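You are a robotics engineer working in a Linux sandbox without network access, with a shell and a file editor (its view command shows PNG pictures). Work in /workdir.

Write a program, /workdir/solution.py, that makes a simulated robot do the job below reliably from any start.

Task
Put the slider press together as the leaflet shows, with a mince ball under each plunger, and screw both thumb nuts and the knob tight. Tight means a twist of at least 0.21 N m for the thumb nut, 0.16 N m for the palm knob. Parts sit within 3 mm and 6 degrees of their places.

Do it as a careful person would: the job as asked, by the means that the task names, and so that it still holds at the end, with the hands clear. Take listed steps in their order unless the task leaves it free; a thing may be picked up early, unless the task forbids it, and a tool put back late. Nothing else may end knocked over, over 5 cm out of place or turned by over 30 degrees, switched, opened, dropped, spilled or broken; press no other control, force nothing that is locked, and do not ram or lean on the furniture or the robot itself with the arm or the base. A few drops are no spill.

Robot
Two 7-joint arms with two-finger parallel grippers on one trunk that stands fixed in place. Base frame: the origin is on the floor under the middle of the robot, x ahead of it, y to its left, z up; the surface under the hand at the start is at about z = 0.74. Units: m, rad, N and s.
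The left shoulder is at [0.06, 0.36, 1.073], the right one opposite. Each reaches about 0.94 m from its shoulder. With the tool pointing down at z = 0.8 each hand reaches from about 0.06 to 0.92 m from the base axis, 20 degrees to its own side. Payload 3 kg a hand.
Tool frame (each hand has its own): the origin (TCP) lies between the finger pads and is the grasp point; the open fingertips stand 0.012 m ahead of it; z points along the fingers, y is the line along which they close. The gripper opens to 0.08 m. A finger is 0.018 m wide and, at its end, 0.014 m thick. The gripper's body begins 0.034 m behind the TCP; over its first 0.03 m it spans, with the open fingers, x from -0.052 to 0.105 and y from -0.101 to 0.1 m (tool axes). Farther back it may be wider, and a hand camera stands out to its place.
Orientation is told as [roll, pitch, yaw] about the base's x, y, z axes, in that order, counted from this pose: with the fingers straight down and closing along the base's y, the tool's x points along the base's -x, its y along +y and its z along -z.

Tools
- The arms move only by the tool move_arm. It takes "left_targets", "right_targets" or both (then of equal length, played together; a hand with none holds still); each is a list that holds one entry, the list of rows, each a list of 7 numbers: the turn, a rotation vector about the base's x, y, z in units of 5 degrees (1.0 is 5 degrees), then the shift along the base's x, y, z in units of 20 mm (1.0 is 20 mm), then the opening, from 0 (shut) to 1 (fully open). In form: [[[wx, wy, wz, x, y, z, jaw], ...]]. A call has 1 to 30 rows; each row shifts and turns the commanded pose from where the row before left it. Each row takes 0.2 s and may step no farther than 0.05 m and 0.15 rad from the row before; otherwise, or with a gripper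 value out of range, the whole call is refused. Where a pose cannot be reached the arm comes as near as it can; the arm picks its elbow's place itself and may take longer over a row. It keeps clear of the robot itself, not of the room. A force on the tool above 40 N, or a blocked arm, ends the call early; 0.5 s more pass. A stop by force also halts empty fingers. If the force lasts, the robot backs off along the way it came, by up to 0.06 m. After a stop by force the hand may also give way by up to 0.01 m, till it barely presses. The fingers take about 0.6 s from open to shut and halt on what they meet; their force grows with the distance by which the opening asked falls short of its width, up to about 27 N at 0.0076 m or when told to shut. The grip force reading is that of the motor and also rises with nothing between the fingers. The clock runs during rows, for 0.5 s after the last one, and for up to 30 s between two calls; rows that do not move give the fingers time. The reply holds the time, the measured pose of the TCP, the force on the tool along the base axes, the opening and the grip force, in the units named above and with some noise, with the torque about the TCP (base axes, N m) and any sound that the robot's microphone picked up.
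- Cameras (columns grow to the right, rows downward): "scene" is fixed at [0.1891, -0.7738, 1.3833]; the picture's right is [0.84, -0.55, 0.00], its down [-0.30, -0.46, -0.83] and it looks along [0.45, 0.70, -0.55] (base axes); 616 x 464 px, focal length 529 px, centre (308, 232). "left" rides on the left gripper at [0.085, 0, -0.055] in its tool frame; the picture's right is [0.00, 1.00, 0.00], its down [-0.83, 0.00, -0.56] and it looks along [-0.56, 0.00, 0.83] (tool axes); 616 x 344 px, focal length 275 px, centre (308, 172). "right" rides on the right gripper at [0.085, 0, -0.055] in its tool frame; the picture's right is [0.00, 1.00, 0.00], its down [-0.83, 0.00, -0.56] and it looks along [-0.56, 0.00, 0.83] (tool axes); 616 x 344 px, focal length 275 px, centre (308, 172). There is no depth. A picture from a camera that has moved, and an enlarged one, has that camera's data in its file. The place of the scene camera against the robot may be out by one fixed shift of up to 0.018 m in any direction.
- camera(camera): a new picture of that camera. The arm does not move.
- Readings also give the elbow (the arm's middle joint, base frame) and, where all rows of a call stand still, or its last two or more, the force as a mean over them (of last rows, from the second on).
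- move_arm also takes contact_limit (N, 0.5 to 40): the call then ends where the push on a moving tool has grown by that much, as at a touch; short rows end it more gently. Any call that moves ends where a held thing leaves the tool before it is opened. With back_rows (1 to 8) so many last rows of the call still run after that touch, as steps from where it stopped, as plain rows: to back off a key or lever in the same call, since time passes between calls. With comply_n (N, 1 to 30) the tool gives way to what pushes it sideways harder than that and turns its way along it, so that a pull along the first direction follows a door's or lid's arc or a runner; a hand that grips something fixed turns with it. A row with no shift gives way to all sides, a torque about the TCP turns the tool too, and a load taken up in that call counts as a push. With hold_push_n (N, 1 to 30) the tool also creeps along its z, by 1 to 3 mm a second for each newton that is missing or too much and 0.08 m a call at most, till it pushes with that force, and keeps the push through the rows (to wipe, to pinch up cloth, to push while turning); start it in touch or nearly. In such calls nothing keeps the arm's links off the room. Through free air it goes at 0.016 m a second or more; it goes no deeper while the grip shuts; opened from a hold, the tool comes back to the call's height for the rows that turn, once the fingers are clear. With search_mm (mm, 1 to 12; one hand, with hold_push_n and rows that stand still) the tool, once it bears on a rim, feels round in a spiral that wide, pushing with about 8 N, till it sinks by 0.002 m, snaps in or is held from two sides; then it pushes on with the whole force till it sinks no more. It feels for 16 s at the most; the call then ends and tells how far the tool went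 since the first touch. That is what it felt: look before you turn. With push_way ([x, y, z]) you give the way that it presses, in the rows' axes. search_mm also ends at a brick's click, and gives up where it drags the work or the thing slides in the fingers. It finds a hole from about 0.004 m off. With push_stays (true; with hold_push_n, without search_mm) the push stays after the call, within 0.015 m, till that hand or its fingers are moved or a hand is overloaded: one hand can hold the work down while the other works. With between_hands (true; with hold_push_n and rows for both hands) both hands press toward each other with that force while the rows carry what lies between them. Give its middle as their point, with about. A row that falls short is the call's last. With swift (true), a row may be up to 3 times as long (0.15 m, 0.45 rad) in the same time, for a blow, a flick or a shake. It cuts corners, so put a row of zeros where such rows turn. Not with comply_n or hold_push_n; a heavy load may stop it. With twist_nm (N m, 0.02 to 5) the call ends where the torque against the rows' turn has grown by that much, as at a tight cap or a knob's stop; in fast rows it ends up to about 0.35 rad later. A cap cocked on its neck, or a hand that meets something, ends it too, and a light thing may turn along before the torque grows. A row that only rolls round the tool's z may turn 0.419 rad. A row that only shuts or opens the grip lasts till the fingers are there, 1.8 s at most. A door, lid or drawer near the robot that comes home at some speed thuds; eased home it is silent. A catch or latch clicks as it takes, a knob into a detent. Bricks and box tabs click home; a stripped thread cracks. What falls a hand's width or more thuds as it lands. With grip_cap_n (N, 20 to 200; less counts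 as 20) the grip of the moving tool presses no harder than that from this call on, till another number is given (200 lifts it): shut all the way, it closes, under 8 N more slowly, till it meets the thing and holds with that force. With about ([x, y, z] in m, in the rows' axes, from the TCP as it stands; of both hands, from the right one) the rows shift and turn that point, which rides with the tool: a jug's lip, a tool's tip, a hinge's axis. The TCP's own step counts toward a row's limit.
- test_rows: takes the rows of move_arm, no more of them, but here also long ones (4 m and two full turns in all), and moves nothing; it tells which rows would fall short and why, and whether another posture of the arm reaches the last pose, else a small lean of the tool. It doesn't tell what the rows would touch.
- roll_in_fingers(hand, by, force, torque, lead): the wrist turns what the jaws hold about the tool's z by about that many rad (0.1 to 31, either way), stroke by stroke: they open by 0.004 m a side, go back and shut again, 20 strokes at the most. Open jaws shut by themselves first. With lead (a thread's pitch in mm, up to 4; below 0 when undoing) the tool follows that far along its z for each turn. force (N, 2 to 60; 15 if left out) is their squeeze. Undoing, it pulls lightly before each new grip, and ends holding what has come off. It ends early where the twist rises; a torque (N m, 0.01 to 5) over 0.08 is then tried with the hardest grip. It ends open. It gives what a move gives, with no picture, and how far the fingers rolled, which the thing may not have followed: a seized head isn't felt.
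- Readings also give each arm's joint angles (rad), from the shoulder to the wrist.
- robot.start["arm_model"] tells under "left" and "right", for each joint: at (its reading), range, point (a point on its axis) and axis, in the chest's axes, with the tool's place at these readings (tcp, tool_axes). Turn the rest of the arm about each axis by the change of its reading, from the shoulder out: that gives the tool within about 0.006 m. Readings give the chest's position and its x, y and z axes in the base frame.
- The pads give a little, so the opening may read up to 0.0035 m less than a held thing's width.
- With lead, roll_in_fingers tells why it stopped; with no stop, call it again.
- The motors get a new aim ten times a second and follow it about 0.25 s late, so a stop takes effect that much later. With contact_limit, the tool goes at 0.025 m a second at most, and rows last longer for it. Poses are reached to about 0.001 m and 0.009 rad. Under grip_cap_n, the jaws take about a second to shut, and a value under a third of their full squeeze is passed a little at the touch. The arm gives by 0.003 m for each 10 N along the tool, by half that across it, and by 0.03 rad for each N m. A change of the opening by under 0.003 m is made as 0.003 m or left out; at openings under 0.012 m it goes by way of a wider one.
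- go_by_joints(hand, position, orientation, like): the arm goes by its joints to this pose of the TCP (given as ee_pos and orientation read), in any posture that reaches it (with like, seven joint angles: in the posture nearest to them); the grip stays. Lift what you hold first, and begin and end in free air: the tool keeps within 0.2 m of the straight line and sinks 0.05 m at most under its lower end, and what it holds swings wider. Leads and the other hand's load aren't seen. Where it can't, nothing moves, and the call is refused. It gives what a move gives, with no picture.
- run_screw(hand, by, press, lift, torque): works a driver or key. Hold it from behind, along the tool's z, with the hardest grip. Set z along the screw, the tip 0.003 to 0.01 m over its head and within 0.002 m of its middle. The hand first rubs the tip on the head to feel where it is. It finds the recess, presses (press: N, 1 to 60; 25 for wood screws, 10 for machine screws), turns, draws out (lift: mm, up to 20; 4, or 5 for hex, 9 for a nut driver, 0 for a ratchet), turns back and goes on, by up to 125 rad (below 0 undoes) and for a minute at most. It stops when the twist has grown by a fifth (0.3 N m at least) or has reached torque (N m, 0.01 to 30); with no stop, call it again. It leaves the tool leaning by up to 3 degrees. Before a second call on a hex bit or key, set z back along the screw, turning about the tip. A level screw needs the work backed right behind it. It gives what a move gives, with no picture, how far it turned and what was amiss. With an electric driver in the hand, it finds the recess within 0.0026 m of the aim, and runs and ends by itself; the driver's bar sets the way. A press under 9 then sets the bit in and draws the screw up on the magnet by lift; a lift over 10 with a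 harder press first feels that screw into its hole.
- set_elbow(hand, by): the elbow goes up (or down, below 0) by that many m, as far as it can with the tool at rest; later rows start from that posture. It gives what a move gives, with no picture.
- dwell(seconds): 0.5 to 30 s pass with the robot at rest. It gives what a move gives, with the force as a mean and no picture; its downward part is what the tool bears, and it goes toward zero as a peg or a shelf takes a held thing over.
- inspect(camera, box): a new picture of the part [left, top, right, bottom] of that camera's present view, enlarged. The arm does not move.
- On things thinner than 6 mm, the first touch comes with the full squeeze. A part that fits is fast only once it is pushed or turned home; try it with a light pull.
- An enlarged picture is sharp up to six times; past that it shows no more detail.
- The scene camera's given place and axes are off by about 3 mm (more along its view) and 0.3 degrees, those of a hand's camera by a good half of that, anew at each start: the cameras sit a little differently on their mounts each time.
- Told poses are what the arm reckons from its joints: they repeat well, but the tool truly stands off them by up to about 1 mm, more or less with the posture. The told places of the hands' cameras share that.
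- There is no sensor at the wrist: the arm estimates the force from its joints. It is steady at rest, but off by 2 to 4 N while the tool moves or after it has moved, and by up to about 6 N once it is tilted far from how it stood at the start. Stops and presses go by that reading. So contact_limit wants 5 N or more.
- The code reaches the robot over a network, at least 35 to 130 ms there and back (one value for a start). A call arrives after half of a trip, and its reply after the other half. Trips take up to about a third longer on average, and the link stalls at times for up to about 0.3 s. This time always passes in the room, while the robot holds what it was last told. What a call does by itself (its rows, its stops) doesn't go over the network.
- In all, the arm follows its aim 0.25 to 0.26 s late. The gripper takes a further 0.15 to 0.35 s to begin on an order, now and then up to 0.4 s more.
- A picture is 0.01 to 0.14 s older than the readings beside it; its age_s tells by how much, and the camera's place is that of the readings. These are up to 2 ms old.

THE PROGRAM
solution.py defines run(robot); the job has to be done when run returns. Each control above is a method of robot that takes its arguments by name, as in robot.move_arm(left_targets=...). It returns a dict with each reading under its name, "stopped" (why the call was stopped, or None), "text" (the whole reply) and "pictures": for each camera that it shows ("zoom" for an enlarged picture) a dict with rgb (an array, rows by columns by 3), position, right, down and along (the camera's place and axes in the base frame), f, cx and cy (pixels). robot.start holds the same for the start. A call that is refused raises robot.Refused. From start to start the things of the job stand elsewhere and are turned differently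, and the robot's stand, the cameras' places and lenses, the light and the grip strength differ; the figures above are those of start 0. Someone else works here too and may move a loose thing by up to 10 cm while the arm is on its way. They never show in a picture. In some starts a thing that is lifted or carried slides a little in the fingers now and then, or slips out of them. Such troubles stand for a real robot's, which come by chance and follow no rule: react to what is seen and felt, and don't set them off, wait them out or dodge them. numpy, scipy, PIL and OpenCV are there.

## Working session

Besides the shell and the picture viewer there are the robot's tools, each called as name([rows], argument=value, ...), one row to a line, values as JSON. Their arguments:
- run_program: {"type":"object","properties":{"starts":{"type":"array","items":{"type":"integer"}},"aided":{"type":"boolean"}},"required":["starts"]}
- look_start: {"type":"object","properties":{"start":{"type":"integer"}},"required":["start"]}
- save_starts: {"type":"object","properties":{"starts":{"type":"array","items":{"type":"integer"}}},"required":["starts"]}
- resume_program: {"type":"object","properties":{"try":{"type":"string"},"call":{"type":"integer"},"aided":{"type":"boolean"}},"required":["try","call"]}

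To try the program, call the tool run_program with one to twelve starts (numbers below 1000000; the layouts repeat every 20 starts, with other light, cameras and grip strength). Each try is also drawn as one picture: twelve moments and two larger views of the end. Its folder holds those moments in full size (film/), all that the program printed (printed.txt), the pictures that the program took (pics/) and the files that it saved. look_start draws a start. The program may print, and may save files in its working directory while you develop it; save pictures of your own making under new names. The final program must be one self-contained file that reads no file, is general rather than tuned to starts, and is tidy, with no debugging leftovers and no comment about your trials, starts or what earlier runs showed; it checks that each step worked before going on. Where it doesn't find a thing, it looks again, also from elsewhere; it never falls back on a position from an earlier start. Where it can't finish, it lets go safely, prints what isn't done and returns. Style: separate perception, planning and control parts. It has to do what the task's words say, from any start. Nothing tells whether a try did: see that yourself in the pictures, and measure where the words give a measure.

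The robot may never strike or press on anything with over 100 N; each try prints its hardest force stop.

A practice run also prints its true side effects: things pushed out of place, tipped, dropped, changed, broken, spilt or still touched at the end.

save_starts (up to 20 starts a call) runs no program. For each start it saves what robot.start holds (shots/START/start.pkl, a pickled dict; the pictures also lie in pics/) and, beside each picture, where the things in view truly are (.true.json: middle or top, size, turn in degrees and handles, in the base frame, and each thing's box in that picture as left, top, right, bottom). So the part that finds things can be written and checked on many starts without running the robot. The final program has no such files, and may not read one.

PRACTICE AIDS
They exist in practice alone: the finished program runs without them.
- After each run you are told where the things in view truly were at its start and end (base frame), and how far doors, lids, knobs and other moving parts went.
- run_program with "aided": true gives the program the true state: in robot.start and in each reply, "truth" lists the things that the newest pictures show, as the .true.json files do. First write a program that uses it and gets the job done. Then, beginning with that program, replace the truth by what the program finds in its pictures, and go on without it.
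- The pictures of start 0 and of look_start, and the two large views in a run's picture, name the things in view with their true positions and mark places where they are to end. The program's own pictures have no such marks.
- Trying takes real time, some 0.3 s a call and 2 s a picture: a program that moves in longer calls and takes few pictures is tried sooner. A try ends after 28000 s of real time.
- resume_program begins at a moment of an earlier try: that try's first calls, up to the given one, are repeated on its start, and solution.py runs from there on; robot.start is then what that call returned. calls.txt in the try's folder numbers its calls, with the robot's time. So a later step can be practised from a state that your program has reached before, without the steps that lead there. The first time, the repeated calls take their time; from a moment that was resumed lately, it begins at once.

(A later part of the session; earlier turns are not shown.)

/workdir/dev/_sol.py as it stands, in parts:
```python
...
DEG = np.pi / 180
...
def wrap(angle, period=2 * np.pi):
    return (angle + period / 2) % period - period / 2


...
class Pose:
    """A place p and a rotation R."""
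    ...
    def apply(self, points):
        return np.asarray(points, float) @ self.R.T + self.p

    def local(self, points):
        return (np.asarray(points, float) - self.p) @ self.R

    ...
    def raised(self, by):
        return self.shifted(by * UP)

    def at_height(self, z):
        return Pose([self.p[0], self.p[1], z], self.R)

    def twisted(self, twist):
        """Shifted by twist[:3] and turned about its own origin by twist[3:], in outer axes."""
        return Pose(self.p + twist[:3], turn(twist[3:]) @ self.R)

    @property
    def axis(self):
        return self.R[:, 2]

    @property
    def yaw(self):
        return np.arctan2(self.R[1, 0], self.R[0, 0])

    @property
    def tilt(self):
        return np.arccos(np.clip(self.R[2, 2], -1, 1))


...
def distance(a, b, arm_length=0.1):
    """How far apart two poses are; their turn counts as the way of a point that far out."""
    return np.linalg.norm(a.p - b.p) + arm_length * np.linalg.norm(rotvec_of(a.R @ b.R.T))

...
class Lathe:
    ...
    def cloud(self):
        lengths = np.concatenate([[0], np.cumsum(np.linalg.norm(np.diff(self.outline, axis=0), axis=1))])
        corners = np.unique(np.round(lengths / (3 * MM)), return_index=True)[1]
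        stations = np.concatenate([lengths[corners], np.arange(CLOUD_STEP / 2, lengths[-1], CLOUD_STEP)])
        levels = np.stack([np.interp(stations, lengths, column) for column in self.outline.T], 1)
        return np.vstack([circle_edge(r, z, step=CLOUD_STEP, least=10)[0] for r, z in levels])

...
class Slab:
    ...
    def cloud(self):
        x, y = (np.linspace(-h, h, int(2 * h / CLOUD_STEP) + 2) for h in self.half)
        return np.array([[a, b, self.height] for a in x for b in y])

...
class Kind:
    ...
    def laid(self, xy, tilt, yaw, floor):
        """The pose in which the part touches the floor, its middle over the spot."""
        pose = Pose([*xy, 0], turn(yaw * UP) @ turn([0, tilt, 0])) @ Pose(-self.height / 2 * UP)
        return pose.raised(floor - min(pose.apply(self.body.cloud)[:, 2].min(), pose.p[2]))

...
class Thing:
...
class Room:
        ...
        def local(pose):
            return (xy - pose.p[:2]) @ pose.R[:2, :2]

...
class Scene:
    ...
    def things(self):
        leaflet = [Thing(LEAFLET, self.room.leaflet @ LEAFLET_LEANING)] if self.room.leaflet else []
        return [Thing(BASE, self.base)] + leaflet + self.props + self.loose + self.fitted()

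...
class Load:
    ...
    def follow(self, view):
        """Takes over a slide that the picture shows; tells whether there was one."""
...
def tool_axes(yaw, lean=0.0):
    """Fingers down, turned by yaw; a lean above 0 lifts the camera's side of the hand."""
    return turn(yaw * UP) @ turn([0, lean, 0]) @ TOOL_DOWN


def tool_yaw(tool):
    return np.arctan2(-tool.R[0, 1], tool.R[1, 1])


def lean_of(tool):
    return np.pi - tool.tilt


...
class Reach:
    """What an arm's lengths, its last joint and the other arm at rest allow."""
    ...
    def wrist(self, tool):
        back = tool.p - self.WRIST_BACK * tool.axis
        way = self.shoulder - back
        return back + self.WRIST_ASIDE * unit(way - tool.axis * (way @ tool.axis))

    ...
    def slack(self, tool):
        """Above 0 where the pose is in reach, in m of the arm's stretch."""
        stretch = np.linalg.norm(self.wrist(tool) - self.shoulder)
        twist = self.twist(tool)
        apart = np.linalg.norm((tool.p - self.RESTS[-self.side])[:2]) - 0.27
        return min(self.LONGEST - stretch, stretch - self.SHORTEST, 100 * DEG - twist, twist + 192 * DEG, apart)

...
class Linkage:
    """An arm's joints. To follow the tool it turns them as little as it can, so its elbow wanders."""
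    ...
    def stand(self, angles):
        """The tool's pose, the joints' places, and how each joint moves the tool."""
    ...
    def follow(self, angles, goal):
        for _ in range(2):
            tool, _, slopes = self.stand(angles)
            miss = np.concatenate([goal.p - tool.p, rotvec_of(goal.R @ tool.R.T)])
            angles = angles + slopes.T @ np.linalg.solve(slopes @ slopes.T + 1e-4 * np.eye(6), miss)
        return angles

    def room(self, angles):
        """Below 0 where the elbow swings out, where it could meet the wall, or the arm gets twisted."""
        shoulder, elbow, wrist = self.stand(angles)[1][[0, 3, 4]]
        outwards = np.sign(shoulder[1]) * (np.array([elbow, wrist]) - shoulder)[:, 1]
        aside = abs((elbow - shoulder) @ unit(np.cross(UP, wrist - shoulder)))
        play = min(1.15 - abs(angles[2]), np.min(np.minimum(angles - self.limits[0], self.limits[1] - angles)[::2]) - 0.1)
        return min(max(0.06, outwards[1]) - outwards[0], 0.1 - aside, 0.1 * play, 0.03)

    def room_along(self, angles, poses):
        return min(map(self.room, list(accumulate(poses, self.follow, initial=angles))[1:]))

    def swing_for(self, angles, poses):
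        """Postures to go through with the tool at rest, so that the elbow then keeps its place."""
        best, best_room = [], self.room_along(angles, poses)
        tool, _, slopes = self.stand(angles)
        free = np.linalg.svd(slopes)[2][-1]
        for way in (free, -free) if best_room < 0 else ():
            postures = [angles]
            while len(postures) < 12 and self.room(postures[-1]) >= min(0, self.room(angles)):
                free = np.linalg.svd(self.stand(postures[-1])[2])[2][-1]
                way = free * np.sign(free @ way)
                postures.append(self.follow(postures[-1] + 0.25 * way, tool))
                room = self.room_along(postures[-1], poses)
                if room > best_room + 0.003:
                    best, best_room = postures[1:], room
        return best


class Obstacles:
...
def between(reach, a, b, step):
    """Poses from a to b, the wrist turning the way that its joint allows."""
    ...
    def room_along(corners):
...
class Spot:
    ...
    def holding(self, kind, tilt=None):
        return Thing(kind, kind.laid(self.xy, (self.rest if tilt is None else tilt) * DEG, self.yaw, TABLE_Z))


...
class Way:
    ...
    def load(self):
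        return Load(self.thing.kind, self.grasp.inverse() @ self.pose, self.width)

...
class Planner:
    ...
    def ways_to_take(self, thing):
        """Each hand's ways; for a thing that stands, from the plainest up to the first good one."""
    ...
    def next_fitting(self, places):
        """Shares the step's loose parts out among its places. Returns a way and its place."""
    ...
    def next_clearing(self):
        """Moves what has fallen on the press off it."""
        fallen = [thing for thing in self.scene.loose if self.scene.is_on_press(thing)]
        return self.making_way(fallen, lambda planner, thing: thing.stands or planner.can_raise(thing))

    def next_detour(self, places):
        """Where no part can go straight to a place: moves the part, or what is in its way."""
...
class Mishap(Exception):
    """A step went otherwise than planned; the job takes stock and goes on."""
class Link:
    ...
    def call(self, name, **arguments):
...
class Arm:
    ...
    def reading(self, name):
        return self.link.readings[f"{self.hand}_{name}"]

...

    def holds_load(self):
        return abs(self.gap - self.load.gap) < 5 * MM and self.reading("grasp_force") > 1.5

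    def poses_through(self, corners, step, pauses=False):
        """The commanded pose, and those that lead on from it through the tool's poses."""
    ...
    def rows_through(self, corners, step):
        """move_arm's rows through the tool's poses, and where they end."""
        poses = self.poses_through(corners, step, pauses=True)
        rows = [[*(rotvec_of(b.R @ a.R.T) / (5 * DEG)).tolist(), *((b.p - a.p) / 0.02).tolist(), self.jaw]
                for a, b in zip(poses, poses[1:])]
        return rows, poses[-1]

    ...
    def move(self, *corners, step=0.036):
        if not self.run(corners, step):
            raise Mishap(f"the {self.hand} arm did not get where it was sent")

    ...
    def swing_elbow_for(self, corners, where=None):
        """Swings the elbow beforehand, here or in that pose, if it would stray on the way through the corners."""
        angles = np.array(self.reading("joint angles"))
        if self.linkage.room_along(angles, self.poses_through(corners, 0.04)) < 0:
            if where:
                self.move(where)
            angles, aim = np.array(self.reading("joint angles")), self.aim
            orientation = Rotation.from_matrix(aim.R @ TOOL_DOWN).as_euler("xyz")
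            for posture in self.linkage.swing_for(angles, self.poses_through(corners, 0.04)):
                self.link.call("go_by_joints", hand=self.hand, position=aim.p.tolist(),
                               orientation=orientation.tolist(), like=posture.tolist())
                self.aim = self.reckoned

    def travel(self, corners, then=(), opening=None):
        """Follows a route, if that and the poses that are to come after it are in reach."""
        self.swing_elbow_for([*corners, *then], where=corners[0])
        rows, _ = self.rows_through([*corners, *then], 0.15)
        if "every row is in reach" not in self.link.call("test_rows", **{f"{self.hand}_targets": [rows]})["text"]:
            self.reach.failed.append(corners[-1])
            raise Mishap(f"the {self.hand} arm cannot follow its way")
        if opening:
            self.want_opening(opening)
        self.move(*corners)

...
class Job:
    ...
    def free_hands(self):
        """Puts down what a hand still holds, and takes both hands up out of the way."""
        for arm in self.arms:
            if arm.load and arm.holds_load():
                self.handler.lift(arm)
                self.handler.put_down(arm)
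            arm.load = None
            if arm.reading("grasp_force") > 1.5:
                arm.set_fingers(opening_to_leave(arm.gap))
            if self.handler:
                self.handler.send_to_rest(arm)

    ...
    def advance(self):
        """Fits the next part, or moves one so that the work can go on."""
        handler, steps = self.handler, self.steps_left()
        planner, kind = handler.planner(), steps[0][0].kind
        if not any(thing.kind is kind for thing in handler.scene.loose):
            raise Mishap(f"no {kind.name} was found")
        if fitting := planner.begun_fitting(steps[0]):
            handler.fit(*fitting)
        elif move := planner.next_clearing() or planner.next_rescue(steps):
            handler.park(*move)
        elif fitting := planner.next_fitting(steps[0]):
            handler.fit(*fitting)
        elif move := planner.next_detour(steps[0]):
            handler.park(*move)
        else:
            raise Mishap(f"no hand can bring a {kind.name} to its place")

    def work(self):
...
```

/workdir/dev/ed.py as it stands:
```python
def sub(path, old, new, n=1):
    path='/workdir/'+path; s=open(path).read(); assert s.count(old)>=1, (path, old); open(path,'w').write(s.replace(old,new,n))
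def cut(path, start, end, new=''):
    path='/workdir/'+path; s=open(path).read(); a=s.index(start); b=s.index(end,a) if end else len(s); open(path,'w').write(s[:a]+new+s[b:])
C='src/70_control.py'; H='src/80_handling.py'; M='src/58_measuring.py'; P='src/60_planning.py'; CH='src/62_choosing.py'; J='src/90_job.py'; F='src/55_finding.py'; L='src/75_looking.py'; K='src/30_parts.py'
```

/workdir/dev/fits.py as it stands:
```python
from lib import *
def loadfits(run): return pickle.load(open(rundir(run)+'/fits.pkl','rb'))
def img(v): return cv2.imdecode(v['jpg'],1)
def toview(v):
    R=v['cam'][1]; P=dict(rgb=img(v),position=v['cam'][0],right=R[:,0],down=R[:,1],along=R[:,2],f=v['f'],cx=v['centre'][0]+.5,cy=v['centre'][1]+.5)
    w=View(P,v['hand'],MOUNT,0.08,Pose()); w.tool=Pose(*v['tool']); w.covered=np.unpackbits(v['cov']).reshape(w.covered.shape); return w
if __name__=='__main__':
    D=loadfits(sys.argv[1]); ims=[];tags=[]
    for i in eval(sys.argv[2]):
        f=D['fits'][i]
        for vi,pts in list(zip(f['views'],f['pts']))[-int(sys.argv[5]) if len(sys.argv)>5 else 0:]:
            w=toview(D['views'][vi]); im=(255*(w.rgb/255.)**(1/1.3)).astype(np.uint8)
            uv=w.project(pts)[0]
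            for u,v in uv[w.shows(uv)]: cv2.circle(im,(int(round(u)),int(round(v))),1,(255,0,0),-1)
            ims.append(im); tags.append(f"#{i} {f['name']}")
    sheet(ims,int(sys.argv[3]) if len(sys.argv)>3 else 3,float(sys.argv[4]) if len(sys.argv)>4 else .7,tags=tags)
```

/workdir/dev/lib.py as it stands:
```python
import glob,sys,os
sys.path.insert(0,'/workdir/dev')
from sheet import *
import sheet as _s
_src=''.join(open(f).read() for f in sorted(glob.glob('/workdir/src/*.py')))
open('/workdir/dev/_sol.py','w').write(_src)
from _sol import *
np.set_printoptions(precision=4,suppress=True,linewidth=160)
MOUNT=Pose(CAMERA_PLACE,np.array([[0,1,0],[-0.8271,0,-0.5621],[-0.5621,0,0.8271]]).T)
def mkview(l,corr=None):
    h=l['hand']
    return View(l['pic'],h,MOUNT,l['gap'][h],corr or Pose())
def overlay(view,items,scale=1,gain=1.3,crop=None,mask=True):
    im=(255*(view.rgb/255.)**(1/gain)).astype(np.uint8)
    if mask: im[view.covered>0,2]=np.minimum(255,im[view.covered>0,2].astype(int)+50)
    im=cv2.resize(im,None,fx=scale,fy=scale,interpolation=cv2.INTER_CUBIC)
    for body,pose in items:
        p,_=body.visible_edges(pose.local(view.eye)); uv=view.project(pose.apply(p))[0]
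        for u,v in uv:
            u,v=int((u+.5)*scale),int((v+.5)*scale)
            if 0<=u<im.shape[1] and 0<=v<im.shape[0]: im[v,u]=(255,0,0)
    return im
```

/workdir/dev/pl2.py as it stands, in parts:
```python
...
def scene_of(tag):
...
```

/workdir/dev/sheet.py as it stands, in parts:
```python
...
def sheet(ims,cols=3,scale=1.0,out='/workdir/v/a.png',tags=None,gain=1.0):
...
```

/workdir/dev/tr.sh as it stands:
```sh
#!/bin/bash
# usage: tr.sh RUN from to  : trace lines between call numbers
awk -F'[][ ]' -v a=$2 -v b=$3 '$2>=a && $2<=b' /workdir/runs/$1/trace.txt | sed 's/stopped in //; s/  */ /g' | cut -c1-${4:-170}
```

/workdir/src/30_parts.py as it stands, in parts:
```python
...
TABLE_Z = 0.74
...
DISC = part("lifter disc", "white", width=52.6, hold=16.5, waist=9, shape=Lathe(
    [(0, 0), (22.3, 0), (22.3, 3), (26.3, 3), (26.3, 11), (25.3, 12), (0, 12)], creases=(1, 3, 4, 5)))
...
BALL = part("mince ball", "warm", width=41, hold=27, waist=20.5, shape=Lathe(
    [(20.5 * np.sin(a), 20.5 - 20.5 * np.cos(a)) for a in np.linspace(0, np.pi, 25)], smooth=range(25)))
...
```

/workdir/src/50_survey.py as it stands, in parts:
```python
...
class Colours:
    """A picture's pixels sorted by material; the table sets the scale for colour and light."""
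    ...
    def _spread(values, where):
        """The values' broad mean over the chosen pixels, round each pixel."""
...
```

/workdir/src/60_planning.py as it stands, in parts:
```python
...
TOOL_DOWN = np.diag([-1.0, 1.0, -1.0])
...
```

```bash
cd /workdir/dev && sed -n '/^class Colours/,/^class TableMap/p' ../src/50_survey.py; grep -h "best sup\|STUDIED\|STUDY " ../runs/026_start13/trace.txt | sed -n 14,32p | cut -c1-70; cat > t.py <<'E'
from pl2 import *
D=loadfits('26:13'); S=[s for s in D['studies'] if s['call'] in (913,926)]
ims=[]
for s in S[:1]:
    for v in s['views']:
        w=toview(v); ims.append(w.rgb); ims.append(np.repeat((Colours(w).layers[NUT.colour]*255).astype(np.uint8)[...,None],3,2))
sheet(ims,2,.6)
E
python3 t.py | tail -3
```

```text
class Colours:
    """A picture's pixels sorted by material; the table sets the scale for colour and light."""

    def __init__(self, view):
        self.view = view
        logs = np.log(cv2.GaussianBlur(view.rgb.astype(np.float32), (0, 0), 0.9) + 4)
        logs -= self._table_colour(logs)
        tint = logs[..., [0, 2]] - logs[..., 1:2]
        nearest = np.argmin([np.sum((tint - t) ** 2, -1) for t in np.float32(list(TINTS.values()))], 0)
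        self.layers = {name: nearest == i for i, name in enumerate(TINTS)}
        green, grey = self.layers["green"], self.layers["grey"]
        light = logs.mean(-1)
        light -= self._spread(light, green & (view.covered == 0))
        sharp = view.tones(0.6).mean(-1)
        slope = np.hypot(cv2.Sobel(sharp, -1, 1, 0), cv2.Sobel(sharp, -1, 0, 1)) / 8
        self.layers.update(white=grey & (light > 0.3), black=(grey | green) & (light < -0.55),
                           steel=grey & (light > -0.5), warm=self.layers["warm"] | self.layers["wood"],
                           light=light, busy=np.clip(slope / 0.08, 0, 1) * (grey | green))

    def _table_colour(self, logs):
        height, width = logs.shape[:2]
        pixels = np.stack(np.meshgrid(np.arange(0, width, 3), np.arange(0, height, 3)), -1).reshape(-1, 2)
        x, y, _ = self.view.on_plane(pixels, TABLE_Z).T
        pixels = pixels[(x > 0.28) & (x < 0.95) & (np.abs(y) < 0.6) & self.view.shows(pixels)]
        colours = logs[pixels[:, 1], pixels[:, 0]] if len(pixels) > 50 else logs.reshape(-1, 3)
        greenness = colours[:, 1] - 0.8 * colours[:, 0] - 0.2 * colours[:, 2]
        return np.median(colours[greenness > np.percentile(greenness, 60)], 0)

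    @staticmethod
    def _spread(values, where):
        """The values' broad mean over the chosen pixels, round each pixel."""
        size = values.shape[::-1]
        small = [cv2.resize(np.float32(m), (size[0] // 8, size[1] // 8), interpolation=cv2.INTER_AREA)
                 for m in (values * where, where)]
        total, weight = (cv2.GaussianBlur(m, (0, 0), 4) for m in small)
        return cv2.resize(total / (weight + 0.01), size)


def kernel(inner, outer, cell):
    """Averages over a ring."""
    line = np.arange(-np.ceil(outer / cell), np.ceil(outer / cell) + 1) * cell
    radius = np.hypot(*np.meshgrid(line, line))
    ring = np.clip((outer - radius) / cell + 0.5, 0, 1) * np.clip((radius - inner) / cell + 0.5 + (inner == 0), 0, 1)
    return np.float32(ring / ring.sum())


def patch_kernel(boxes, yaw, cell):
    """Averages over rectangles (along from, to, across from, to; in mm) turned by yaw."""
    boxes = np.array(boxes, float) * MM
    size = np.ceil(np.hypot(np.abs(boxes[:, :2]).max(), np.abs(boxes[:, 2:]).max()) / cell)
    x, y = np.meshgrid(*[np.arange(-size, size + 1) * cell] * 2, indexing="ij")
    along, across = x * np.cos(yaw) + y * np.sin(yaw), y * np.cos(yaw) - x * np.sin(yaw)
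    total = sum(np.clip(np.minimum(along - a, b - along) / cell + 0.5, 0, 1)
                * np.clip(np.minimum(across - c, d - across) / cell + 0.5, 0, 1) for a, b, c, d in boxes)
    return np.float32(total / total.sum())


class TableMap:
[761 1082]     best sup0.68 n932 tilt178
[761 1082]     STUDIED (array([488.1, -51.3, 749.5]), 178, '')
[855 1391] STUDY nut [490.  -50.  756.2]
[872 1417]     STUDIED None
[901 1454] STUDY nut [461.6 -71.2 748.5]
[913 1479]     best sup0.67 n821 tilt3
[913 1479]     STUDIED None
[913 1479] STUDY nut [ 418.  -276.   756.2]
[926 1499]     STUDIED None
[926 1499] STUDY nut [670.  108.  756.2]
[936 1514]     STUDIED None
[936 1514] STUDY nut [654.2  74.3 885.9]
[949 1539]     STUDIED None
[978 1578] STUDY nut [461.3 -71.1 748.5]
[990 1600]     best sup0.66 n821 tilt3
[990 1600]     STUDIED None
[990 1600] STUDY nut [674.  106.  756.2]
[1000 1622]     STUDIED None
[1000 1622] STUDY nut [ 424.  -276.   756.2]
```

View /workdir/v/a.png

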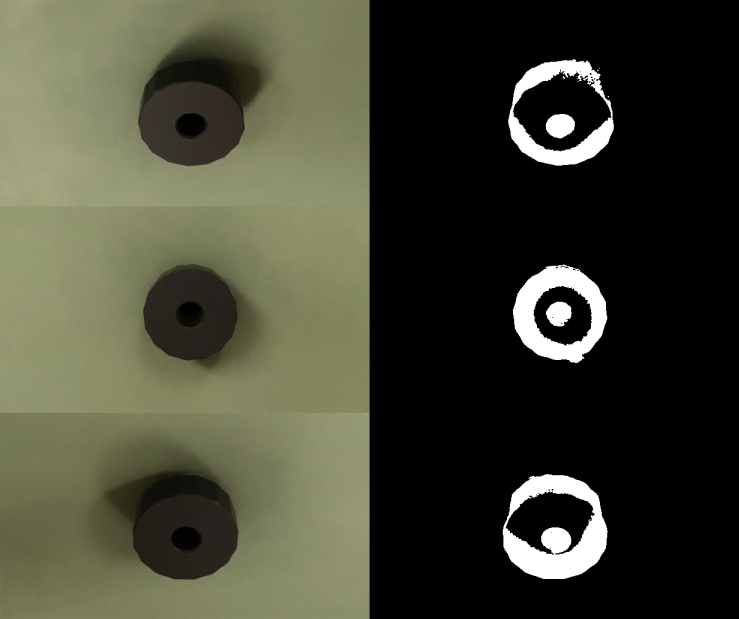

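```bash
cd /workdir/dev && python3 - <<'E'
from ed import *
S='src/50_survey.py'
sub(S,"light -= self._spread(light, green & (view.covered == 0))","light -= self._spread(light, green & (view.covered == 0), 0.116 * view.f)")
sub(S,'''    def _spread(values, where):
        """The values' broad mean over the chosen pixels, round each pixel."""''','''    def _spread(values, where, radius):
        """The values' mean over the chosen pixels, within about this radius round each pixel."""''')
sub(S,"(0, 0), 4) for m in small","(0, 0), radius / 8) for m in small")
E
cd ..; dev/tr.sh 026_start0 995 1040 170 | grep -v "fit#\|go_b" | head -30; grep -m1 SURVEY runs/026_start0/trace.txt | cut -c1-80; ls runs/026_start0/ runs/026_start0/pics | head -20; ls runs/026_start0/pics | wc -l
```

```text
[997 1507] best sup0.76 n917 tilt91
[997 1507] STUDIED (array([386.9, 89. , 755.9]), 91, '')
[997 1507] TAKE nut left [378.4 89. 756. ] yaw-180 lean30 tilt91
[999 1517] SWING 2
[1007 1532] move l [392.3 89.6 17.6] F [-0.5 -1. -1.5] Tz-0.31 gap46.7 gf0 
[1007 1532] feel short0.0 drift [ 0.2 -0.2 -34.4]
[1009 1534] move l [392.4 89.6 17.6] F [-0.6 -1. -1.4] Tz-0.31 gap30.7 gf27 
[1011 1535] move l [392.1 89.2 37.1] F [ 0.1 -1.2 -1.7] Tz-0.14 gap30.7 gf27 
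[1011 1535] PUTDOWN nut (array([390., 90.]), np.int64(0))
[1012 1536] SWING 1
[1018 1547] move l [390.1 88.8 16.9] F [ 2.9 -1.8 -0.8] Tz0.11 gap30.7 gf27 
[1018 1547] feel short0.9 drift [ -0.2 -0.5 -13.8]
[1019 1548] move l [390.2 88.9 17. ] F [ 2.7 -1.8 -0.7] Tz0.10 gap38.7 gf0 
[1020 1550] STUDY nut [390. 90. 748.5]
[1021 1551] SWING 4
[1026 1557] move l [400.9 186.1 160.1] F [ 1. -1.5 -1.4] Tz-0.05 gap38.7 gf0 row 9 (left hand): the arm was blocked (forearm on something outside)
[1026 1557] MISHAP the left arm did not get where it was sent
[1027 1558] SWING 6
[1034 1568] SWING 1
[1038 1573] SWING 5
[41 59] SURVEY base [582.6 -89.2 740. ] -89.6 missing {} [] guesses []
runs/026_start0/:
calls.txt
film
film.png
fits.pkl
pics
printed.txt
solution.py
trace.txt

runs/026_start0/pics:
000_left.json
000_left.png
000_right.json
000_right.png
000_scene.json
000_scene.png
002_left.json
002_left.png
003_right.json
610
```

```bash
cd /workdir && sed -n 1024,1029p runs/026_start0/calls.txt; cat > solution.py <<'E'
def run(robot):
    s=robot.start
    print({k:v for k,v in s.items() if k.startswith('left')}, s.get('stopped'))
    robot.camera(camera='scene'); robot.camera(camera='right')
E
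```

```text
1024 1553.3 s go_by_joints
1025 1554.1 s go_by_joints
1026 1557.3 s move_arm
1027 1558.2 s move_arm
1028 1559.3 s go_by_joints
1029 1560.5 s go_by_joints
```

resume_program(try="026_start0", call=1026)

```text
start 0: the program ran to its end; ended at 1558 s after 2 calls; force stops 0; side effects: none; picture: runs/030_start0/film.png
truly, at the start (base frame, m): press base middle [0.583, -0.089, 0.817], turned -89.0 degrees; lifter disc middle [0.37, -0.113, 0.746], turned -137.0 degrees; mould ring middle [0.701, -0.091, 0.773], turned 113.0 degrees; mince ball middle [0.393, -0.319, 0.76], turned -161.0 degrees; plunger middle [0.638, 0.255, 0.761], turned -70.0 degrees; lifter disc middle [0.408, 0.423, 0.746], turned 173.0 degrees; mould ring middle [0.614, 0.141, 0.773], turned -178.0 degrees; mince ball middle [0.571, -0.452, 0.766], turned -55.0 degrees; plunger middle [0.687, 0.111, 0.761], turned 86.0 degrees; lifter disc middle [0.423, 0.311, 0.746], turned 36.0 degrees; mould ring middle [0.754, 0.254, 0.773], turned -163.0 degrees; mince ball middle [0.708, -0.216, 0.76], turned 104.0 degrees; plunger middle [0.665, 0.379, 0.761], turned -107.0 degrees; press bar middle [0.452, -0.042, 0.753], turned -86.0 degrees; press spring middle [0.759, -0.438, 0.789], turned -14.0 degrees; guide bush middle [0.47, -0.262, 0.75], turned -72.0 degrees
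truly, at the end (base frame, m): press base middle [0.582, -0.088, 0.817], turned -89.0 degrees; mould ring middle [0.581, -0.089, 0.791], turned 121.0 degrees; plunger middle [0.582, -0.089, 0.831], turned -106.0 degrees; mould ring middle [0.584, -0.168, 0.791], turned 103.0 degrees; plunger middle [0.584, -0.167, 0.831], turned 94.0 degrees; lifter disc middle [0.582, -0.008, 0.764], turned -8.0 degrees; mould ring middle [0.581, -0.008, 0.791], turned 145.0 degrees; mince ball middle [0.581, -0.088, 0.79], turned 105.0 degrees; plunger middle [0.582, -0.009, 0.831], turned -166.0 degrees; press bar middle [0.582, -0.088, 0.869], turned -89.0 degrees; press spring middle [0.584, -0.223, 0.807], turned 12.0 degrees; guide bush middle [0.584, -0.223, 0.868], turned -68.0 degrees; guide bush middle [0.58, 0.046, 0.868], turned -150.0 degrees; thumb nut middle [0.39, 0.089, 0.748], turned 50.0 degrees; palm knob middle [0.356, -0.225, 0.761], turned 67.0 degrees; mince plate middle [0.503, -0.443, 0.747], turned 91.0 degrees
{'left_ee_pos': [0.4009, 0.1862, 0.9001], 'left_orientation': [0.008, 0.57, -0.689], 'left_ft_force': [1.0, -1.5, -1.4], 'left_ft_torque': [0.27, 0.02, -0.05], 'left_finger_gap': 0.0387, 'left_grasp_force': 0.2, 'left_joint angles': [2.239, -1.152, -1.602, 2.279, -0.937, 1.752, 0.616], 'left_elbow': [0.3041, 0.5359, 1.1991], "left joints allow a turn about the tool's z of": [4.363, -1.92]} stopped in row 9 (left hand): the arm was blocked (forearm on something outside); the commanded pose is now the measured one
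```

```bash
cd /workdir/dev && cat > t.py <<'E'
from lib import *
import time
st=pickle.load(open('/workdir/shots/0/start.pkl','rb'))
L=Linkage(st['arm_model']['left'],Pose(st['chest position'],np.transpose(st['chest axes']))); R=Reach('left')
rng=np.random.default_rng(1)
def rnd(lean,z):
    while True:
        t=Pose([rng.uniform(.3,.7),rng.uniform(-.1,.42),z],tool_axes(rng.uniform(-np.pi,np.pi),lean*DEG))
        if R.slack(t)>.01 and R.slack(t.raised(.1))>0 and R.wrist(t)[1]<.52: return t
def out(q): p=L.stand(q)[1]; return p[3,1]-max(.42,p[4,1])
def lim(q): return np.min(np.minimum(q-L.limits[0],L.limits[1]-q))
def go(q,goal,staged):
    a=L.stand(q)[0]; poses=[a]+between(R,a,goal,.04); worst=-1; n=0; lm=9
    for stage in range(8):
        if L.room_along(q,poses)<0:
            sw=L.swing_for(q,poses); n+=bool(sw); q=sw[-1] if sw else q
        qs=list(accumulate(poses,L.follow,initial=q))[1:]
        k=len(poses)
        if staged and stage<7: k=next((i for i,x in enumerate(qs) if i>2 and L.room(x)<staged),k)
        worst=max(worst,*map(out,qs[:k])); lm=min(lm,*map(lim,qs[:k])); q=qs[k-1]
        if k==len(poses): break
        poses=poses[k-1:]
    return q,worst,n,lm,distance(L.stand(q)[0],goal)
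q0=np.array(st['left_joint angles'])
seqs=[[R.rest,(t:=rnd(rng.choice([30,50,60,-30]),.8)),Pose(t.p,tool_axes(rng.uniform(-3,3),rng.choice([50,60,-30])*DEG)),rnd(rng.choice([0,22]),.92),R.rest] for _ in range(60)]
seqs=[s for s in seqs if R.slack(s[2])>.01 and R.wrist(s[2])[1]<.52]
for staged in (0,-.02,-.04):
    res=[];t0=time.time()
    for s in seqs:
        q=q0
        for g in s:
            q,*r=go(q,g,staged); res.append(r)
    res=np.array(res); print(staged,len(res),'out>2,4,6,9cm',[(res[:,0]>x).sum() for x in (.02,.04,.06,.09)],'swings',res[:,1].sum(),'limit',(res[:,2]<0).sum(),'miss',(res[:,3]>.005).sum(),'t%.0f'%(time.time()-t0))
E
python3 t.py 2>&1 | tail -8
```

```text
0 210 out>2,4,6,9cm [np.int64(1), np.int64(0), np.int64(0), np.int64(0)] swings 40.0 limit 18 miss 0 t7
-0.02 210 out>2,4,6,9cm [np.int64(2), np.int64(0), np.int64(0), np.int64(0)] swings 41.0 limit 18 miss 0 t7
-0.04 210 out>2,4,6,9cm [np.int64(2), np.int64(0), np.int64(0), np.int64(0)] swings 41.0 limit 18 miss 0 t7
```

```bash
cd /workdir/dev && cat > t.py <<'E'
from pl2 import *
st=pickle.load(open('/workdir/shots/0/start.pkl','rb'))
L=Linkage(st['arm_model']['left'],Pose(st['chest position'],np.transpose(st['chest axes']))); R=Reach('left')
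D=loadfits('26:0')
vs=[v for v in D['views'] if 1000<v['call']<1020]; v=vs[-1]; t=Pose(*v['tool']); print(v['call'],t.p,tool_yaw(t)/DEG,lean_of(t)/DEG)
q=np.array([2.239, -1.152, -1.602, 2.279, -0.937, 1.752, 0.616]); a=L.stand(q)[0]; print(a.p,tool_yaw(a)/DEG,lean_of(a)/DEG,L.stand(q)[1][3], L.limits)
t=Pose([.3907,.0874,.7957],t.R)
for p in between(R,a,t,.04):
    q=L.follow(q,p); print(q.round(2),L.stand(q)[1][3].round(3),L.stand(q)[1][4].round(3),'%.3f'%L.room(q))
free=np.linalg.svd(L.stand(q)[2])[2][-1]
for s in (1,-1):
    x=q; way=s*free
    for k in range(10):
        f=np.linalg.svd(L.stand(x)[2])[2][-1]; way=f*np.sign(f@way); x=L.follow(x+.25*way,t)
        if k%2: print(s,k,x.round(2),L.stand(x)[1][3].round(3),'%.3f'%L.room(x))
E
python3 t.py 2>&1 | tail -30
```

```text
1016 [0.3903 0.0846 0.7791] -60.12831523091722 50.47795809343244
[0.4007 0.1867 0.9   ] -39.647800817082846 32.73002026123038 [0.3042 0.5366 1.1992] [[-2.8623 -1.7279 -2.8623  0.1047 -2.8623 -0.576  -3.6477]
 [ 2.8623  1.7279  2.8623  3.0369  2.8623  3.1241  2.0769]]
[ 2.37 -1.16 -1.68  2.21 -0.94  1.78  0.59] [0.327 0.506 1.191] [0.477 0.157 1.09 ] -0.148
[ 2.5  -1.17 -1.76  2.14 -0.95  1.81  0.56] [0.347 0.472 1.181] [0.481 0.122 1.065] -0.139
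[ 2.64 -1.2  -1.83  2.06 -0.96  1.84  0.53] [0.363 0.437 1.168] [0.482 0.085 1.04 ] -0.129
[ 2.77 -1.23 -1.89  1.97 -0.98  1.88  0.5 ] [0.374 0.4   1.153] [0.481 0.048 1.015] -0.119
[ 2.9  -1.27 -1.95  1.87 -0.99  1.93  0.46] [0.38  0.361 1.137] [0.478 0.011 0.989] -0.106
1 1 [ 2.81 -1.57 -1.76  1.84 -1.19  2.17  0.57] [0.385 0.385 1.057] -0.125
1 3 [ 2.79 -1.89 -1.57  1.82 -1.4   2.43  0.65] [0.37  0.387 0.975] -0.115
1 5 [ 2.83 -2.18 -1.36  1.82 -1.62  2.69  0.67] [0.341 0.367 0.906] -0.080
1 7 [ 2.93 -2.42 -1.13  1.84 -1.89  2.9   0.6 ] [0.305 0.337 0.859] -0.036
1 9 [ 3.06 -2.58 -0.93  1.88 -2.22  3.04  0.42] [0.275 0.31  0.833] -0.030
-1 1 [ 3.05 -1.   -2.17  1.9  -0.79  1.73  0.32] [0.357 0.32  1.203] -0.102
-1 3 [ 3.27 -0.8  -2.44  1.93 -0.6   1.58  0.18] [0.322 0.273 1.247] -0.129
-1 5 [ 3.55 -0.68 -2.75  1.95 -0.42  1.48  0.03] [0.285 0.229 1.271] -0.160
-1 7 [ 3.85 -0.63 -3.07  1.96 -0.25  1.42 -0.1 ] [0.248 0.19  1.279] -0.192
-1 9 [ 4.16 -0.65 -3.39  1.97 -0.08  1.4  -0.24] [0.21  0.153 1.277] -0.224
```

```bash
cd /workdir/dev && cat > t.py <<'E'
from lib import *
import time
st=pickle.load(open('/workdir/shots/0/start.pkl','rb'))
L=Linkage(st['arm_model']['left'],Pose(st['chest position'],np.transpose(st['chest axes']))); R=Reach('left')
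rng=np.random.default_rng(1)
def rnd(lean,z):
    while True:
        t=Pose([rng.uniform(.3,.75),rng.uniform(-.15,.45),z],tool_axes(rng.uniform(-np.pi,np.pi),lean*DEG))
        if R.slack(t)>.01 and R.slack(t.raised(.1))>0 and R.wrist(t)[1]<.52: return t
def out(q): p=L.stand(q)[1]; return p[3,1]-max(.42,p[4,1])
def lim(q): return np.min(np.minimum(q-L.limits[0],L.limits[1]-q))
def ease(q): return L.room(q)-W*abs(q[2])
def steer(q,poses):
    qs=[]
    for p in poses:
        q=L.follow(q,p); f=np.linalg.svd(L.stand(q)[2])[2][-1]
        q=max((L.follow(q+s*f,p) for s in (0,-.1,.1,-.3,.3)),key=ease); qs.append(q)
    return qs
def go(q,goal,mode):
    a=L.stand(q)[0]; poses=[a]+between(R,a,goal,.04); n=0
    if mode!='only' and L.room_along(q,poses)<0:
        sw=L.swing_for(q,poses)
        if mode=='old' or L.room_along(sw[-1] if sw else q,poses)>=0: n+=len(sw); q=sw[-1] if sw else q
    if mode!='old' and L.room_along(q,poses)<0: qs=steer(q,[a]+between(R,a,goal,.07)); n+=len(qs)
    else: qs=list(accumulate(poses,L.follow,initial=q))[1:]
    return qs[-1],max(map(out,qs)),n,min(map(lim,qs)),max(abs(x[2]) for x in qs),np.argmin(np.min([np.minimum(x-L.limits[0],L.limits[1]-x) for x in qs],0))
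q0=np.array(st['left_joint angles'])
def seq():
    s=[R.rest]
    for _ in range(2):
        while True:
            t=rnd(rng.choice([0,30,50,60,-30]),.8); u=Pose(t.p,tool_axes(rng.uniform(-3,3),rng.choice([50,60,-30])*DEG))
            if R.slack(u)>.01 and R.wrist(u)[1]<.52: break
        s+=[t,u,rnd(rng.choice([0,22]),.92),rnd(0,.92)]
    return s+[R.rest]
seqs=[seq() for _ in range(50)]
for mode,W in (('old',0),('both',.003),('only',.003),('only',.02)):
    res=[];t0=time.time()
    for s in seqs:
        q=q0
        for g in s:
            q,*r=go(q,g,mode); res.append(r)
    res=np.array(res); print(mode,W,len(res),'out>2,4,6,9cm',[int((res[:,0]>x).sum()) for x in (.02,.04,.06,.09)],'calls',res[:,1].sum(),'limit',np.bincount(res[res[:,2]<0,4].astype(int),minlength=7),'twisted',(res[:,3]>1.5).sum(),'t%.0f'%(time.time()-t0))
E
python3 t.py 2>&1 | tail -8
```

```text
old 0 500 out>2,4,6,9cm [4, 2, 2, 2] calls 375.0 limit [ 0  0  0  1  5 40 17] twisted 7 t17
both 0.003 500 out>2,4,6,9cm [8, 6, 5, 5] calls 791.0 limit [ 0  0  0  2  7 33 20] twisted 5 t21
only 0.003 500 out>2,4,6,9cm [8, 6, 5, 4] calls 1321.0 limit [ 0  0  0  3  6 31 17] twisted 7 t9
only 0.02 500 out>2,4,6,9cm [7, 5, 4, 2] calls 1329.0 limit [ 0  0  0  1  6 31 19] twisted 8 t9
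```

```bash
cd /workdir/dev && python3 - <<'E'
from ed import *
sub(C,'''        self.swing_elbow_for([*corners, *then], where=corners[0])
        rows, _ = self.rows_through([*corners, *then], 0.15)
        if "every row is in reach" not in self.link.call("test_rows", **{f"{self.hand}_targets": [rows]})["text"]:
''','''        whole = [*corners, *then]
        self.swing_elbow_for(whole, where=corners[0])
        test = self.link.call("test_rows", **{f"{self.hand}_targets": [self.rows_through(whole, 0.15)[0]]})
        if "every row is in reach" not in test["text"] or self.linkage.strays(self.angles, self.poses_through(whole, 0.04)):
''')
sub(C,'''        angles = np.array(self.reading("joint angles"))
        if self.linkage.room_along(angles, self.poses_through(corners, 0.04)) < 0:
            if where:
                self.move(where)
            angles, aim = np.array(self.reading("joint angles")), self.aim
            orientation = Rotation.from_matrix(aim.R @ TOOL_DOWN).as_euler("xyz")
            for posture in self.linkage.swing_for(angles, self.poses_through(corners, 0.04)):''','''        if self.linkage.room_along(self.angles, self.poses_through(corners, 0.04)) < 0:
            if where:
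                self.move(where)
            aim = self.aim
            orientation = Rotation.from_matrix(aim.R @ TOOL_DOWN).as_euler("xyz")
            for posture in self.linkage.swing_for(self.angles, self.poses_through(corners, 0.04)):''')
sub(C,'''    def holds_load(self):''','''    @property
    def angles(self):
        return np.array(self.reading("joint angles"))

    def holds_load(self):''')
sub(P,'''    def swing_for(self''','''    def strays(self, angles, poses):
        """Whether the elbow would get so far out of its place that the way must not be taken."""
        return self.room_along(angles, poses) < min(-0.045, self.room(angles) - 0.005)

    def swing_for(self''')
sub(J,'''        else:
            raise Mishap(f"no hand can''','''        else:
            for arm in self.arms:
                arm.reach.failed.clear()
            raise Mishap(f"no hand can''')
E
cat > cov.py <<'E'
from pl2 import *
import multiprocessing as mp
def case(a):
    tag,ki,seed=a
    sc,steps=scene_of(tag); rng=np.random.default_rng(seed*10+ki); kind=steps[ki][0].kind
    sc.done=[p for s in steps[:ki] for p in s]+steps[ki][:rng.integers(len(steps[ki]))]
    sc.loose=[t for t in sc.loose if any(t.kind is s[0].kind for s in steps[ki+1:])]
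    rests=[r for r in np.unique(kind.rests)] if kind is not BALL else [0]
    side=[r for r in rests if 10<r<170 and (kind.rests==r).sum()>8]
    for _ in range(500):
        tilt=rng.choice(side) if side and rng.random()<.7 and kind is not DISC else rng.choice([0,rests[-1] if (kind.rests==rests[-1]).sum()>8 and not kind.reversible else 0])
        yaw=rng.uniform(0,2*np.pi) if tilt!=90 or rng.random()<.5 else sc.base.yaw+rng.choice([0,np.pi])+rng.normal(0,.05)
        on=rng.random()<.2
        xy=sc.base.apply([rng.uniform(-.2,.2),rng.uniform(-.12,.12),0])[:2]
        l=np.abs(sc.base.local([*xy,0]))
        if on and not (l[0]<.15 and l[1]<.04): continue
        t=Thing(kind,kind.laid(xy,tilt*DEG,yaw,TABLE_Z+(.0185 if on else 0)))
        pts=np.vstack([o.cloud() for o in sc.things()]); pts=pts[pts[:,2]>TABLE_Z+(.02 if on else 0)]
        c=t.cloud(); d=np.linalg.norm(c[::3,None]-pts[np.linalg.norm(pts[:,:2]-xy,axis=1)<.1],axis=2).min(initial=1)
        lc=sc.base.local(c)
        if not on and np.all(np.abs(lc[:,:2])<[.16,.05],1).any(): continue
        if on and np.hypot(l[0]%.08 if l[0]%.08<.04 else l[0]%.08-.08,l[1])<.03+kind.girth/2 and ki>1 and l[0]<.12: continue
        if .004<d<(1 if on else .012): break
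    sc.loose.append(t); l=sc.base.local(t.middle); t0=time.time(); n=0
    R=[Reach(h) for h in HANDS]; places=[p for p in steps[ki] if p not in sc.done]
    for n in range(6):
        P=Planner(sc,R); mv=P.next_clearing()
        if not mv and P.next_fitting(places): return kind.name,tilt,on,l,'ok',n,time.time()-t0
        mv=mv or P.next_detour(places)
        if not mv: break
        w,spot=mv; w.thing.pose=spot.holding(w.thing.kind).pose
    return kind.name,tilt,on,l,'STUCK ways%d yaw%.0f'%(len(P.ways_to_take(t)),wrap(yaw-sc.base.yaw)/DEG),n,time.time()-t0
if __name__=='__main__':
    tags=['26:12','26:13','26:0','26:6']
    for t in tags: scene_of(t)
    A=[(tags[s%4],ki,s) for ki in eval(sys.argv[1]) for s in range(int(sys.argv[2]))]
    res=mp.Pool(2).map(case,A,1)
    for name in dict.fromkeys(r[0] for r in res):
        rr=[r for r in res if r[0]==name]; print(name,'%d/%d'%(sum(r[4]=='ok' for r in rr),len(rr)),'tmax%.0f'%max(r[6] for r in rr),' | '.join('t%d%s %s %s n%d'%(r[1],'ON'*r[2],(r[3][:2]/MM).round().astype(int),r[4][6:],r[5]) for r in rr if r[4]!='ok')[:int(sys.argv[3]) if len(sys.argv)>3 else 330])
E
grep -n "def scene_of" -A3 pl2.py | head -3; export OMP_NUM_THREADS=1 OPENBLAS_NUM_THREADS=1; time timeout 560 python3 cov.py "[0,1,2,3,4,6,7,8]" 16 2>&1 | tail -12
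```

```text
5:def scene_of(tag):
6-    r,s,*k=tag.split(':'); fn=f'/tmp/scene_{r}_{s}_{k[0] if k else 0}.pkl'; steps=leaflet_steps()
7-    if not os.path.exists(fn):
lifter disc 16/16 tmax30 
mould ring 15/16 tmax1 t90 [-28  88] ways0 yaw-9 n0
mince ball 16/16 tmax24 
plunger 12/16 tmax2 t90 [-83  89] ways0 yaw142 n0 | t90 [200  -1] ways0 yaw-51 n0 | t120 [28 77] ways0 yaw-114 n0 | t90 [ 114 -110] ways0 yaw-177 n0
spring 10/16 tmax1 t90 [-49  72] ways0 yaw-178 n0 | t90 [  5 -90] ways0 yaw179 n0 | t90 [109 -74] ways0 yaw2 n0 | t90 [-118   94] ways0 yaw-33 n0 | t90 [-21 -90] ways0 yaw166 n0 | t90 [18 71] ways0 yaw171 n0
guide bush 6/16 tmax18 t90 [-89  66] ways0 yaw15 n0 | t65 [ 51 -71] ways0 yaw-22 n0 | t90 [182   9] ways0 yaw-103 n0 | t90 [-117   75] ways0 yaw-175 n0 | t90 [176   7] ways0 yaw-177 n0 | t65 [186   6] ways0 yaw-106 n0 | t180 [179  33] ways0 yaw97 n0 | t65 [177  18] ways0 yaw74 n0 | t65 [-180  -24] ways0 yaw-148 n0 | t65 [-176    8] ways0 yaw-4 n0
thumb nut 7/16 tmax23 t180 [-176  -27] ways0 yaw-140 n0 | t90 [174 -20] ways0 yaw-179 n0 | t90 [21 69] ways0 yaw20 n0 | t90 [184  21] ways0 yaw39 n0 | t90 [-44  72] ways0 yaw-151 n0 | t90 [ 86 -72] ways0 yaw-151 n0 | t90 [-169   75] ways0 yaw-2 n0 | t90 [130 -65] ways0 yaw-71 n0 | t90ON [-47 -33] ways0 yaw-64 n0
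palm knob 7/16 tmax16 t90 [174  58] ways0 yaw-26 n0 | t90 [ 53 -83] ways0 yaw3 n0 | t90 [-167  -70] ways0 yaw167 n0 | t90 [-151  -79] ways0 yaw-179 n0 | t90 [173  79] ways0 yaw179 n0 | t90 [-81  76] ways0 yaw-0 n0 | t90 [-121  -79] ways0 yaw179 n0 | t69 [ 94 -80] ways0 yaw141 n0 | t69 [105 -75] ways0 yaw3 n0
real	3m23.906s
user	6m30.834s
sys	0m0.578s
```

```bash
cd /workdir && for d in runs/02[1456]_start*; do [ -f $d/trace.txt ] || continue; echo -n "$(basename $d) takes $(grep -c TAKE $d/trace.txt) slid $(grep -c SLID $d/trace.txt): "; awk '/TAKE/{k=$4; for(i=1;i<=NF;i++) if($i=="TAKE") k=$(i+1)} /left the tool/ && /gap[0-9]\.[0-9] /{ match($0,/\[ *[-0-9.]+ +[-0-9.]+ +[-0-9.]+ *\] F/); s=substr($0,RSTART,RLENGTH-2); gsub(/\.[0-9]*/,"",s); gsub(/ +/," ",s); printf "%s%s ",k,s}' $d/trace.txt; echo; done | cut -c1-170
```

```text
021_start10 takes 1 slid 0: 
021_start11 takes 7 slid 0: ring[482 124 183] 
021_start16 takes 2 slid 0: 
021_start17 takes 24 slid 0: knob[438 5 196] 
021_start18 takes 20 slid 1: bush[488 47 143] 
021_start19 takes 23 slid 7: nut[493 -75 172] 
021_start4 takes 25 slid 1: 
021_start5 takes 22 slid 3: 
021_start6 takes 0 slid 0: 
021_start7 takes 0 slid 0: 
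021_start8 takes 22 slid 6: 
021_start9 takes 21 slid 3: 
024_start1 takes 23 slid 2: 
024_start2 takes 26 slid 3: 
024_start3 takes 10 slid 0: ring[785 398 226 ] 
024_start7 takes 22 slid 0: 
025_start22 takes 10 slid 0: 
025_start24 takes 10 slid 0: 
025_start25 takes 10 slid 0: 
025_start28 takes 10 slid 0: 
025_start33 takes 10 slid 0: 
026_start0 takes 30 slid 0: 
026_start12 takes 23 slid 1: plunger[405 173 54] plunger[552 92 205 ] 
026_start13 takes 25 slid 2: 
026_start6 takes 31 slid 0: 
```

```bash
cd /workdir && for d in runs/025_start*; do cut -c1-150 $d/printed.txt | head -11; done | head -56; tail -32 runs/025_start22/solution.py | cut -c1-200
```

```text
[('ring', 0), ('ball', 0), ('plunger', 0), ('spring', 90), ('bush', 90), ('disc', 0)]
Not fitted: 3 x lifter disc, 3 x mould ring, 3 x mince ball, 3 x plunger, 2 x spring, 1 x press bar, 2 x guide bush, 2 x thumb nut, 1 x palm knob
[('ring', 0), ('ball', 0), ('plunger', 0), ('disc', 0), ('bush', 0)]
Not fitted: 3 x lifter disc, 3 x mould ring, 3 x mince ball, 3 x plunger, 2 x spring, 1 x press bar, 2 x guide bush, 2 x thumb nut, 1 x palm knob
[('ring', 14), ('plunger', 0), ('disc', 0), ('ball', 0), ('bush', 180), ('spring', 0)]
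Not fitted: 3 x lifter disc, 3 x mould ring, 3 x mince ball, 3 x plunger, 2 x spring, 1 x press bar, 2 x guide bush, 2 x thumb nut, 1 x palm knob
[('disc', 0), ('ring', 0), ('ball', 0), ('plunger', 0), ('bush', 18)]
Not fitted: 3 x lifter disc, 3 x mould ring, 3 x mince ball, 3 x plunger, 2 x spring, 1 x press bar, 2 x guide bush, 2 x thumb nut, 1 x palm knob
[('ring', 0), ('plunger', 0), ('disc', 0), ('ball', 46), ('spring', 90), ('bush', 63)]
Not fitted: 3 x lifter disc, 3 x mould ring, 3 x mince ball, 3 x plunger, 2 x spring, 1 x press bar, 2 x guide bush, 2 x thumb nut, 1 x palm knob
            ways = [w for t in sc.loose if t.kind is kind and t.stands for w in P.ways_to_take(t) if lean_of(w.grasp) < .3]
            if not ways: continue
            way = max(ways, key=lambda w: w.merit); arm = h.arm_for(way)
            h.take(way); h.lift(arm)
            for _ in range(200):
                xy = np.array([rng.uniform(.33, .72), arm.reach.side * rng.uniform(-.1, .4)])
                goal = Pose([*xy, TABLE_Z + rng.uniform(.17, .26)], tool_axes(rng.uniform(-.6, .6), rng.choice([0, 0, .3, .7])))
                if arm.reach.slack(goal) > .02 and Obstacles(sc).hand_clearance(arm.reach, goal, .08) > .02 and sc.room.is_open(xy, .08) and not len(Obstacles(sc).near(xy, .03)): break
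            h.travel(arm, goal); arm.load = None
            arm.link.play({arm.hand: [[0, 0, 0, rng.uniform(-.4, .4), rng.uniform(-.4, .4), 0, 1.0]] * 3}); arm.aim = arm.reckoned; arm.jaw = 1.0
            T('DROPPED', kind.name, _mm(goal.p)); arm.move(arm.tool.at_height(1.05))
        except Mishap: 
            for a in self.arms: a.load = None; a.set_fingers(.08); a.move(a.tool.at_height(1.05))
    for a in self.arms: h.send_to_rest(a)
    _T.update(on=False, sweep_truth=[]); views = sweep(self.arms, 0); _T['on'] = True
    truth = []
    for t in _T['sweep_truth']:
        if not any(t['name'] == u['name'] and np.linalg.norm(np.subtract(t['centre'], u['centre'])) < .01 for u in truth): truth.append(t)
    out = dict(sweep=[_pack(v) for v in views], truth=truth, before=before, base=(sc.base.p, sc.base.R), room=((sc.room.table.p, sc.room.table.R), sc.room.half, sc.room.leaflet and (sc.room.leaflet.p,
    kinds = {k.name.split()[-1]: k for k in PARTS}; strays = []
    for t in truth:
        kind = kinds.get(t['name'].split()[-1])
        if kind and not any(u.kind is kind and np.linalg.norm(u.middle - t['centre']) < .012 for u in sc.loose):
            strays.append((t, Thing(kind, Pose(np.array(t['centre']) - kind.height / 2 * UP + [*rng.normal(0, .006, 2), 0]))))
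    sc.loose += [g for _, g in strays]
    global identify
    for t, g in strays:
        def identify(views, scene, guess): out['studies'].append(dict(kind=g.kind.name, truth=t, guess=g.pose.p, views=[_pack(v) for v in views], now=_T['truth'])); return guess
        try: h.study(g)
        except Mishap: pass
    pickle.dump(out, open('drops.pkl', 'wb')); print([(t['name'].split()[-1], t['tilt']) for t, _ in strays])
Job.work = _drop_work
```

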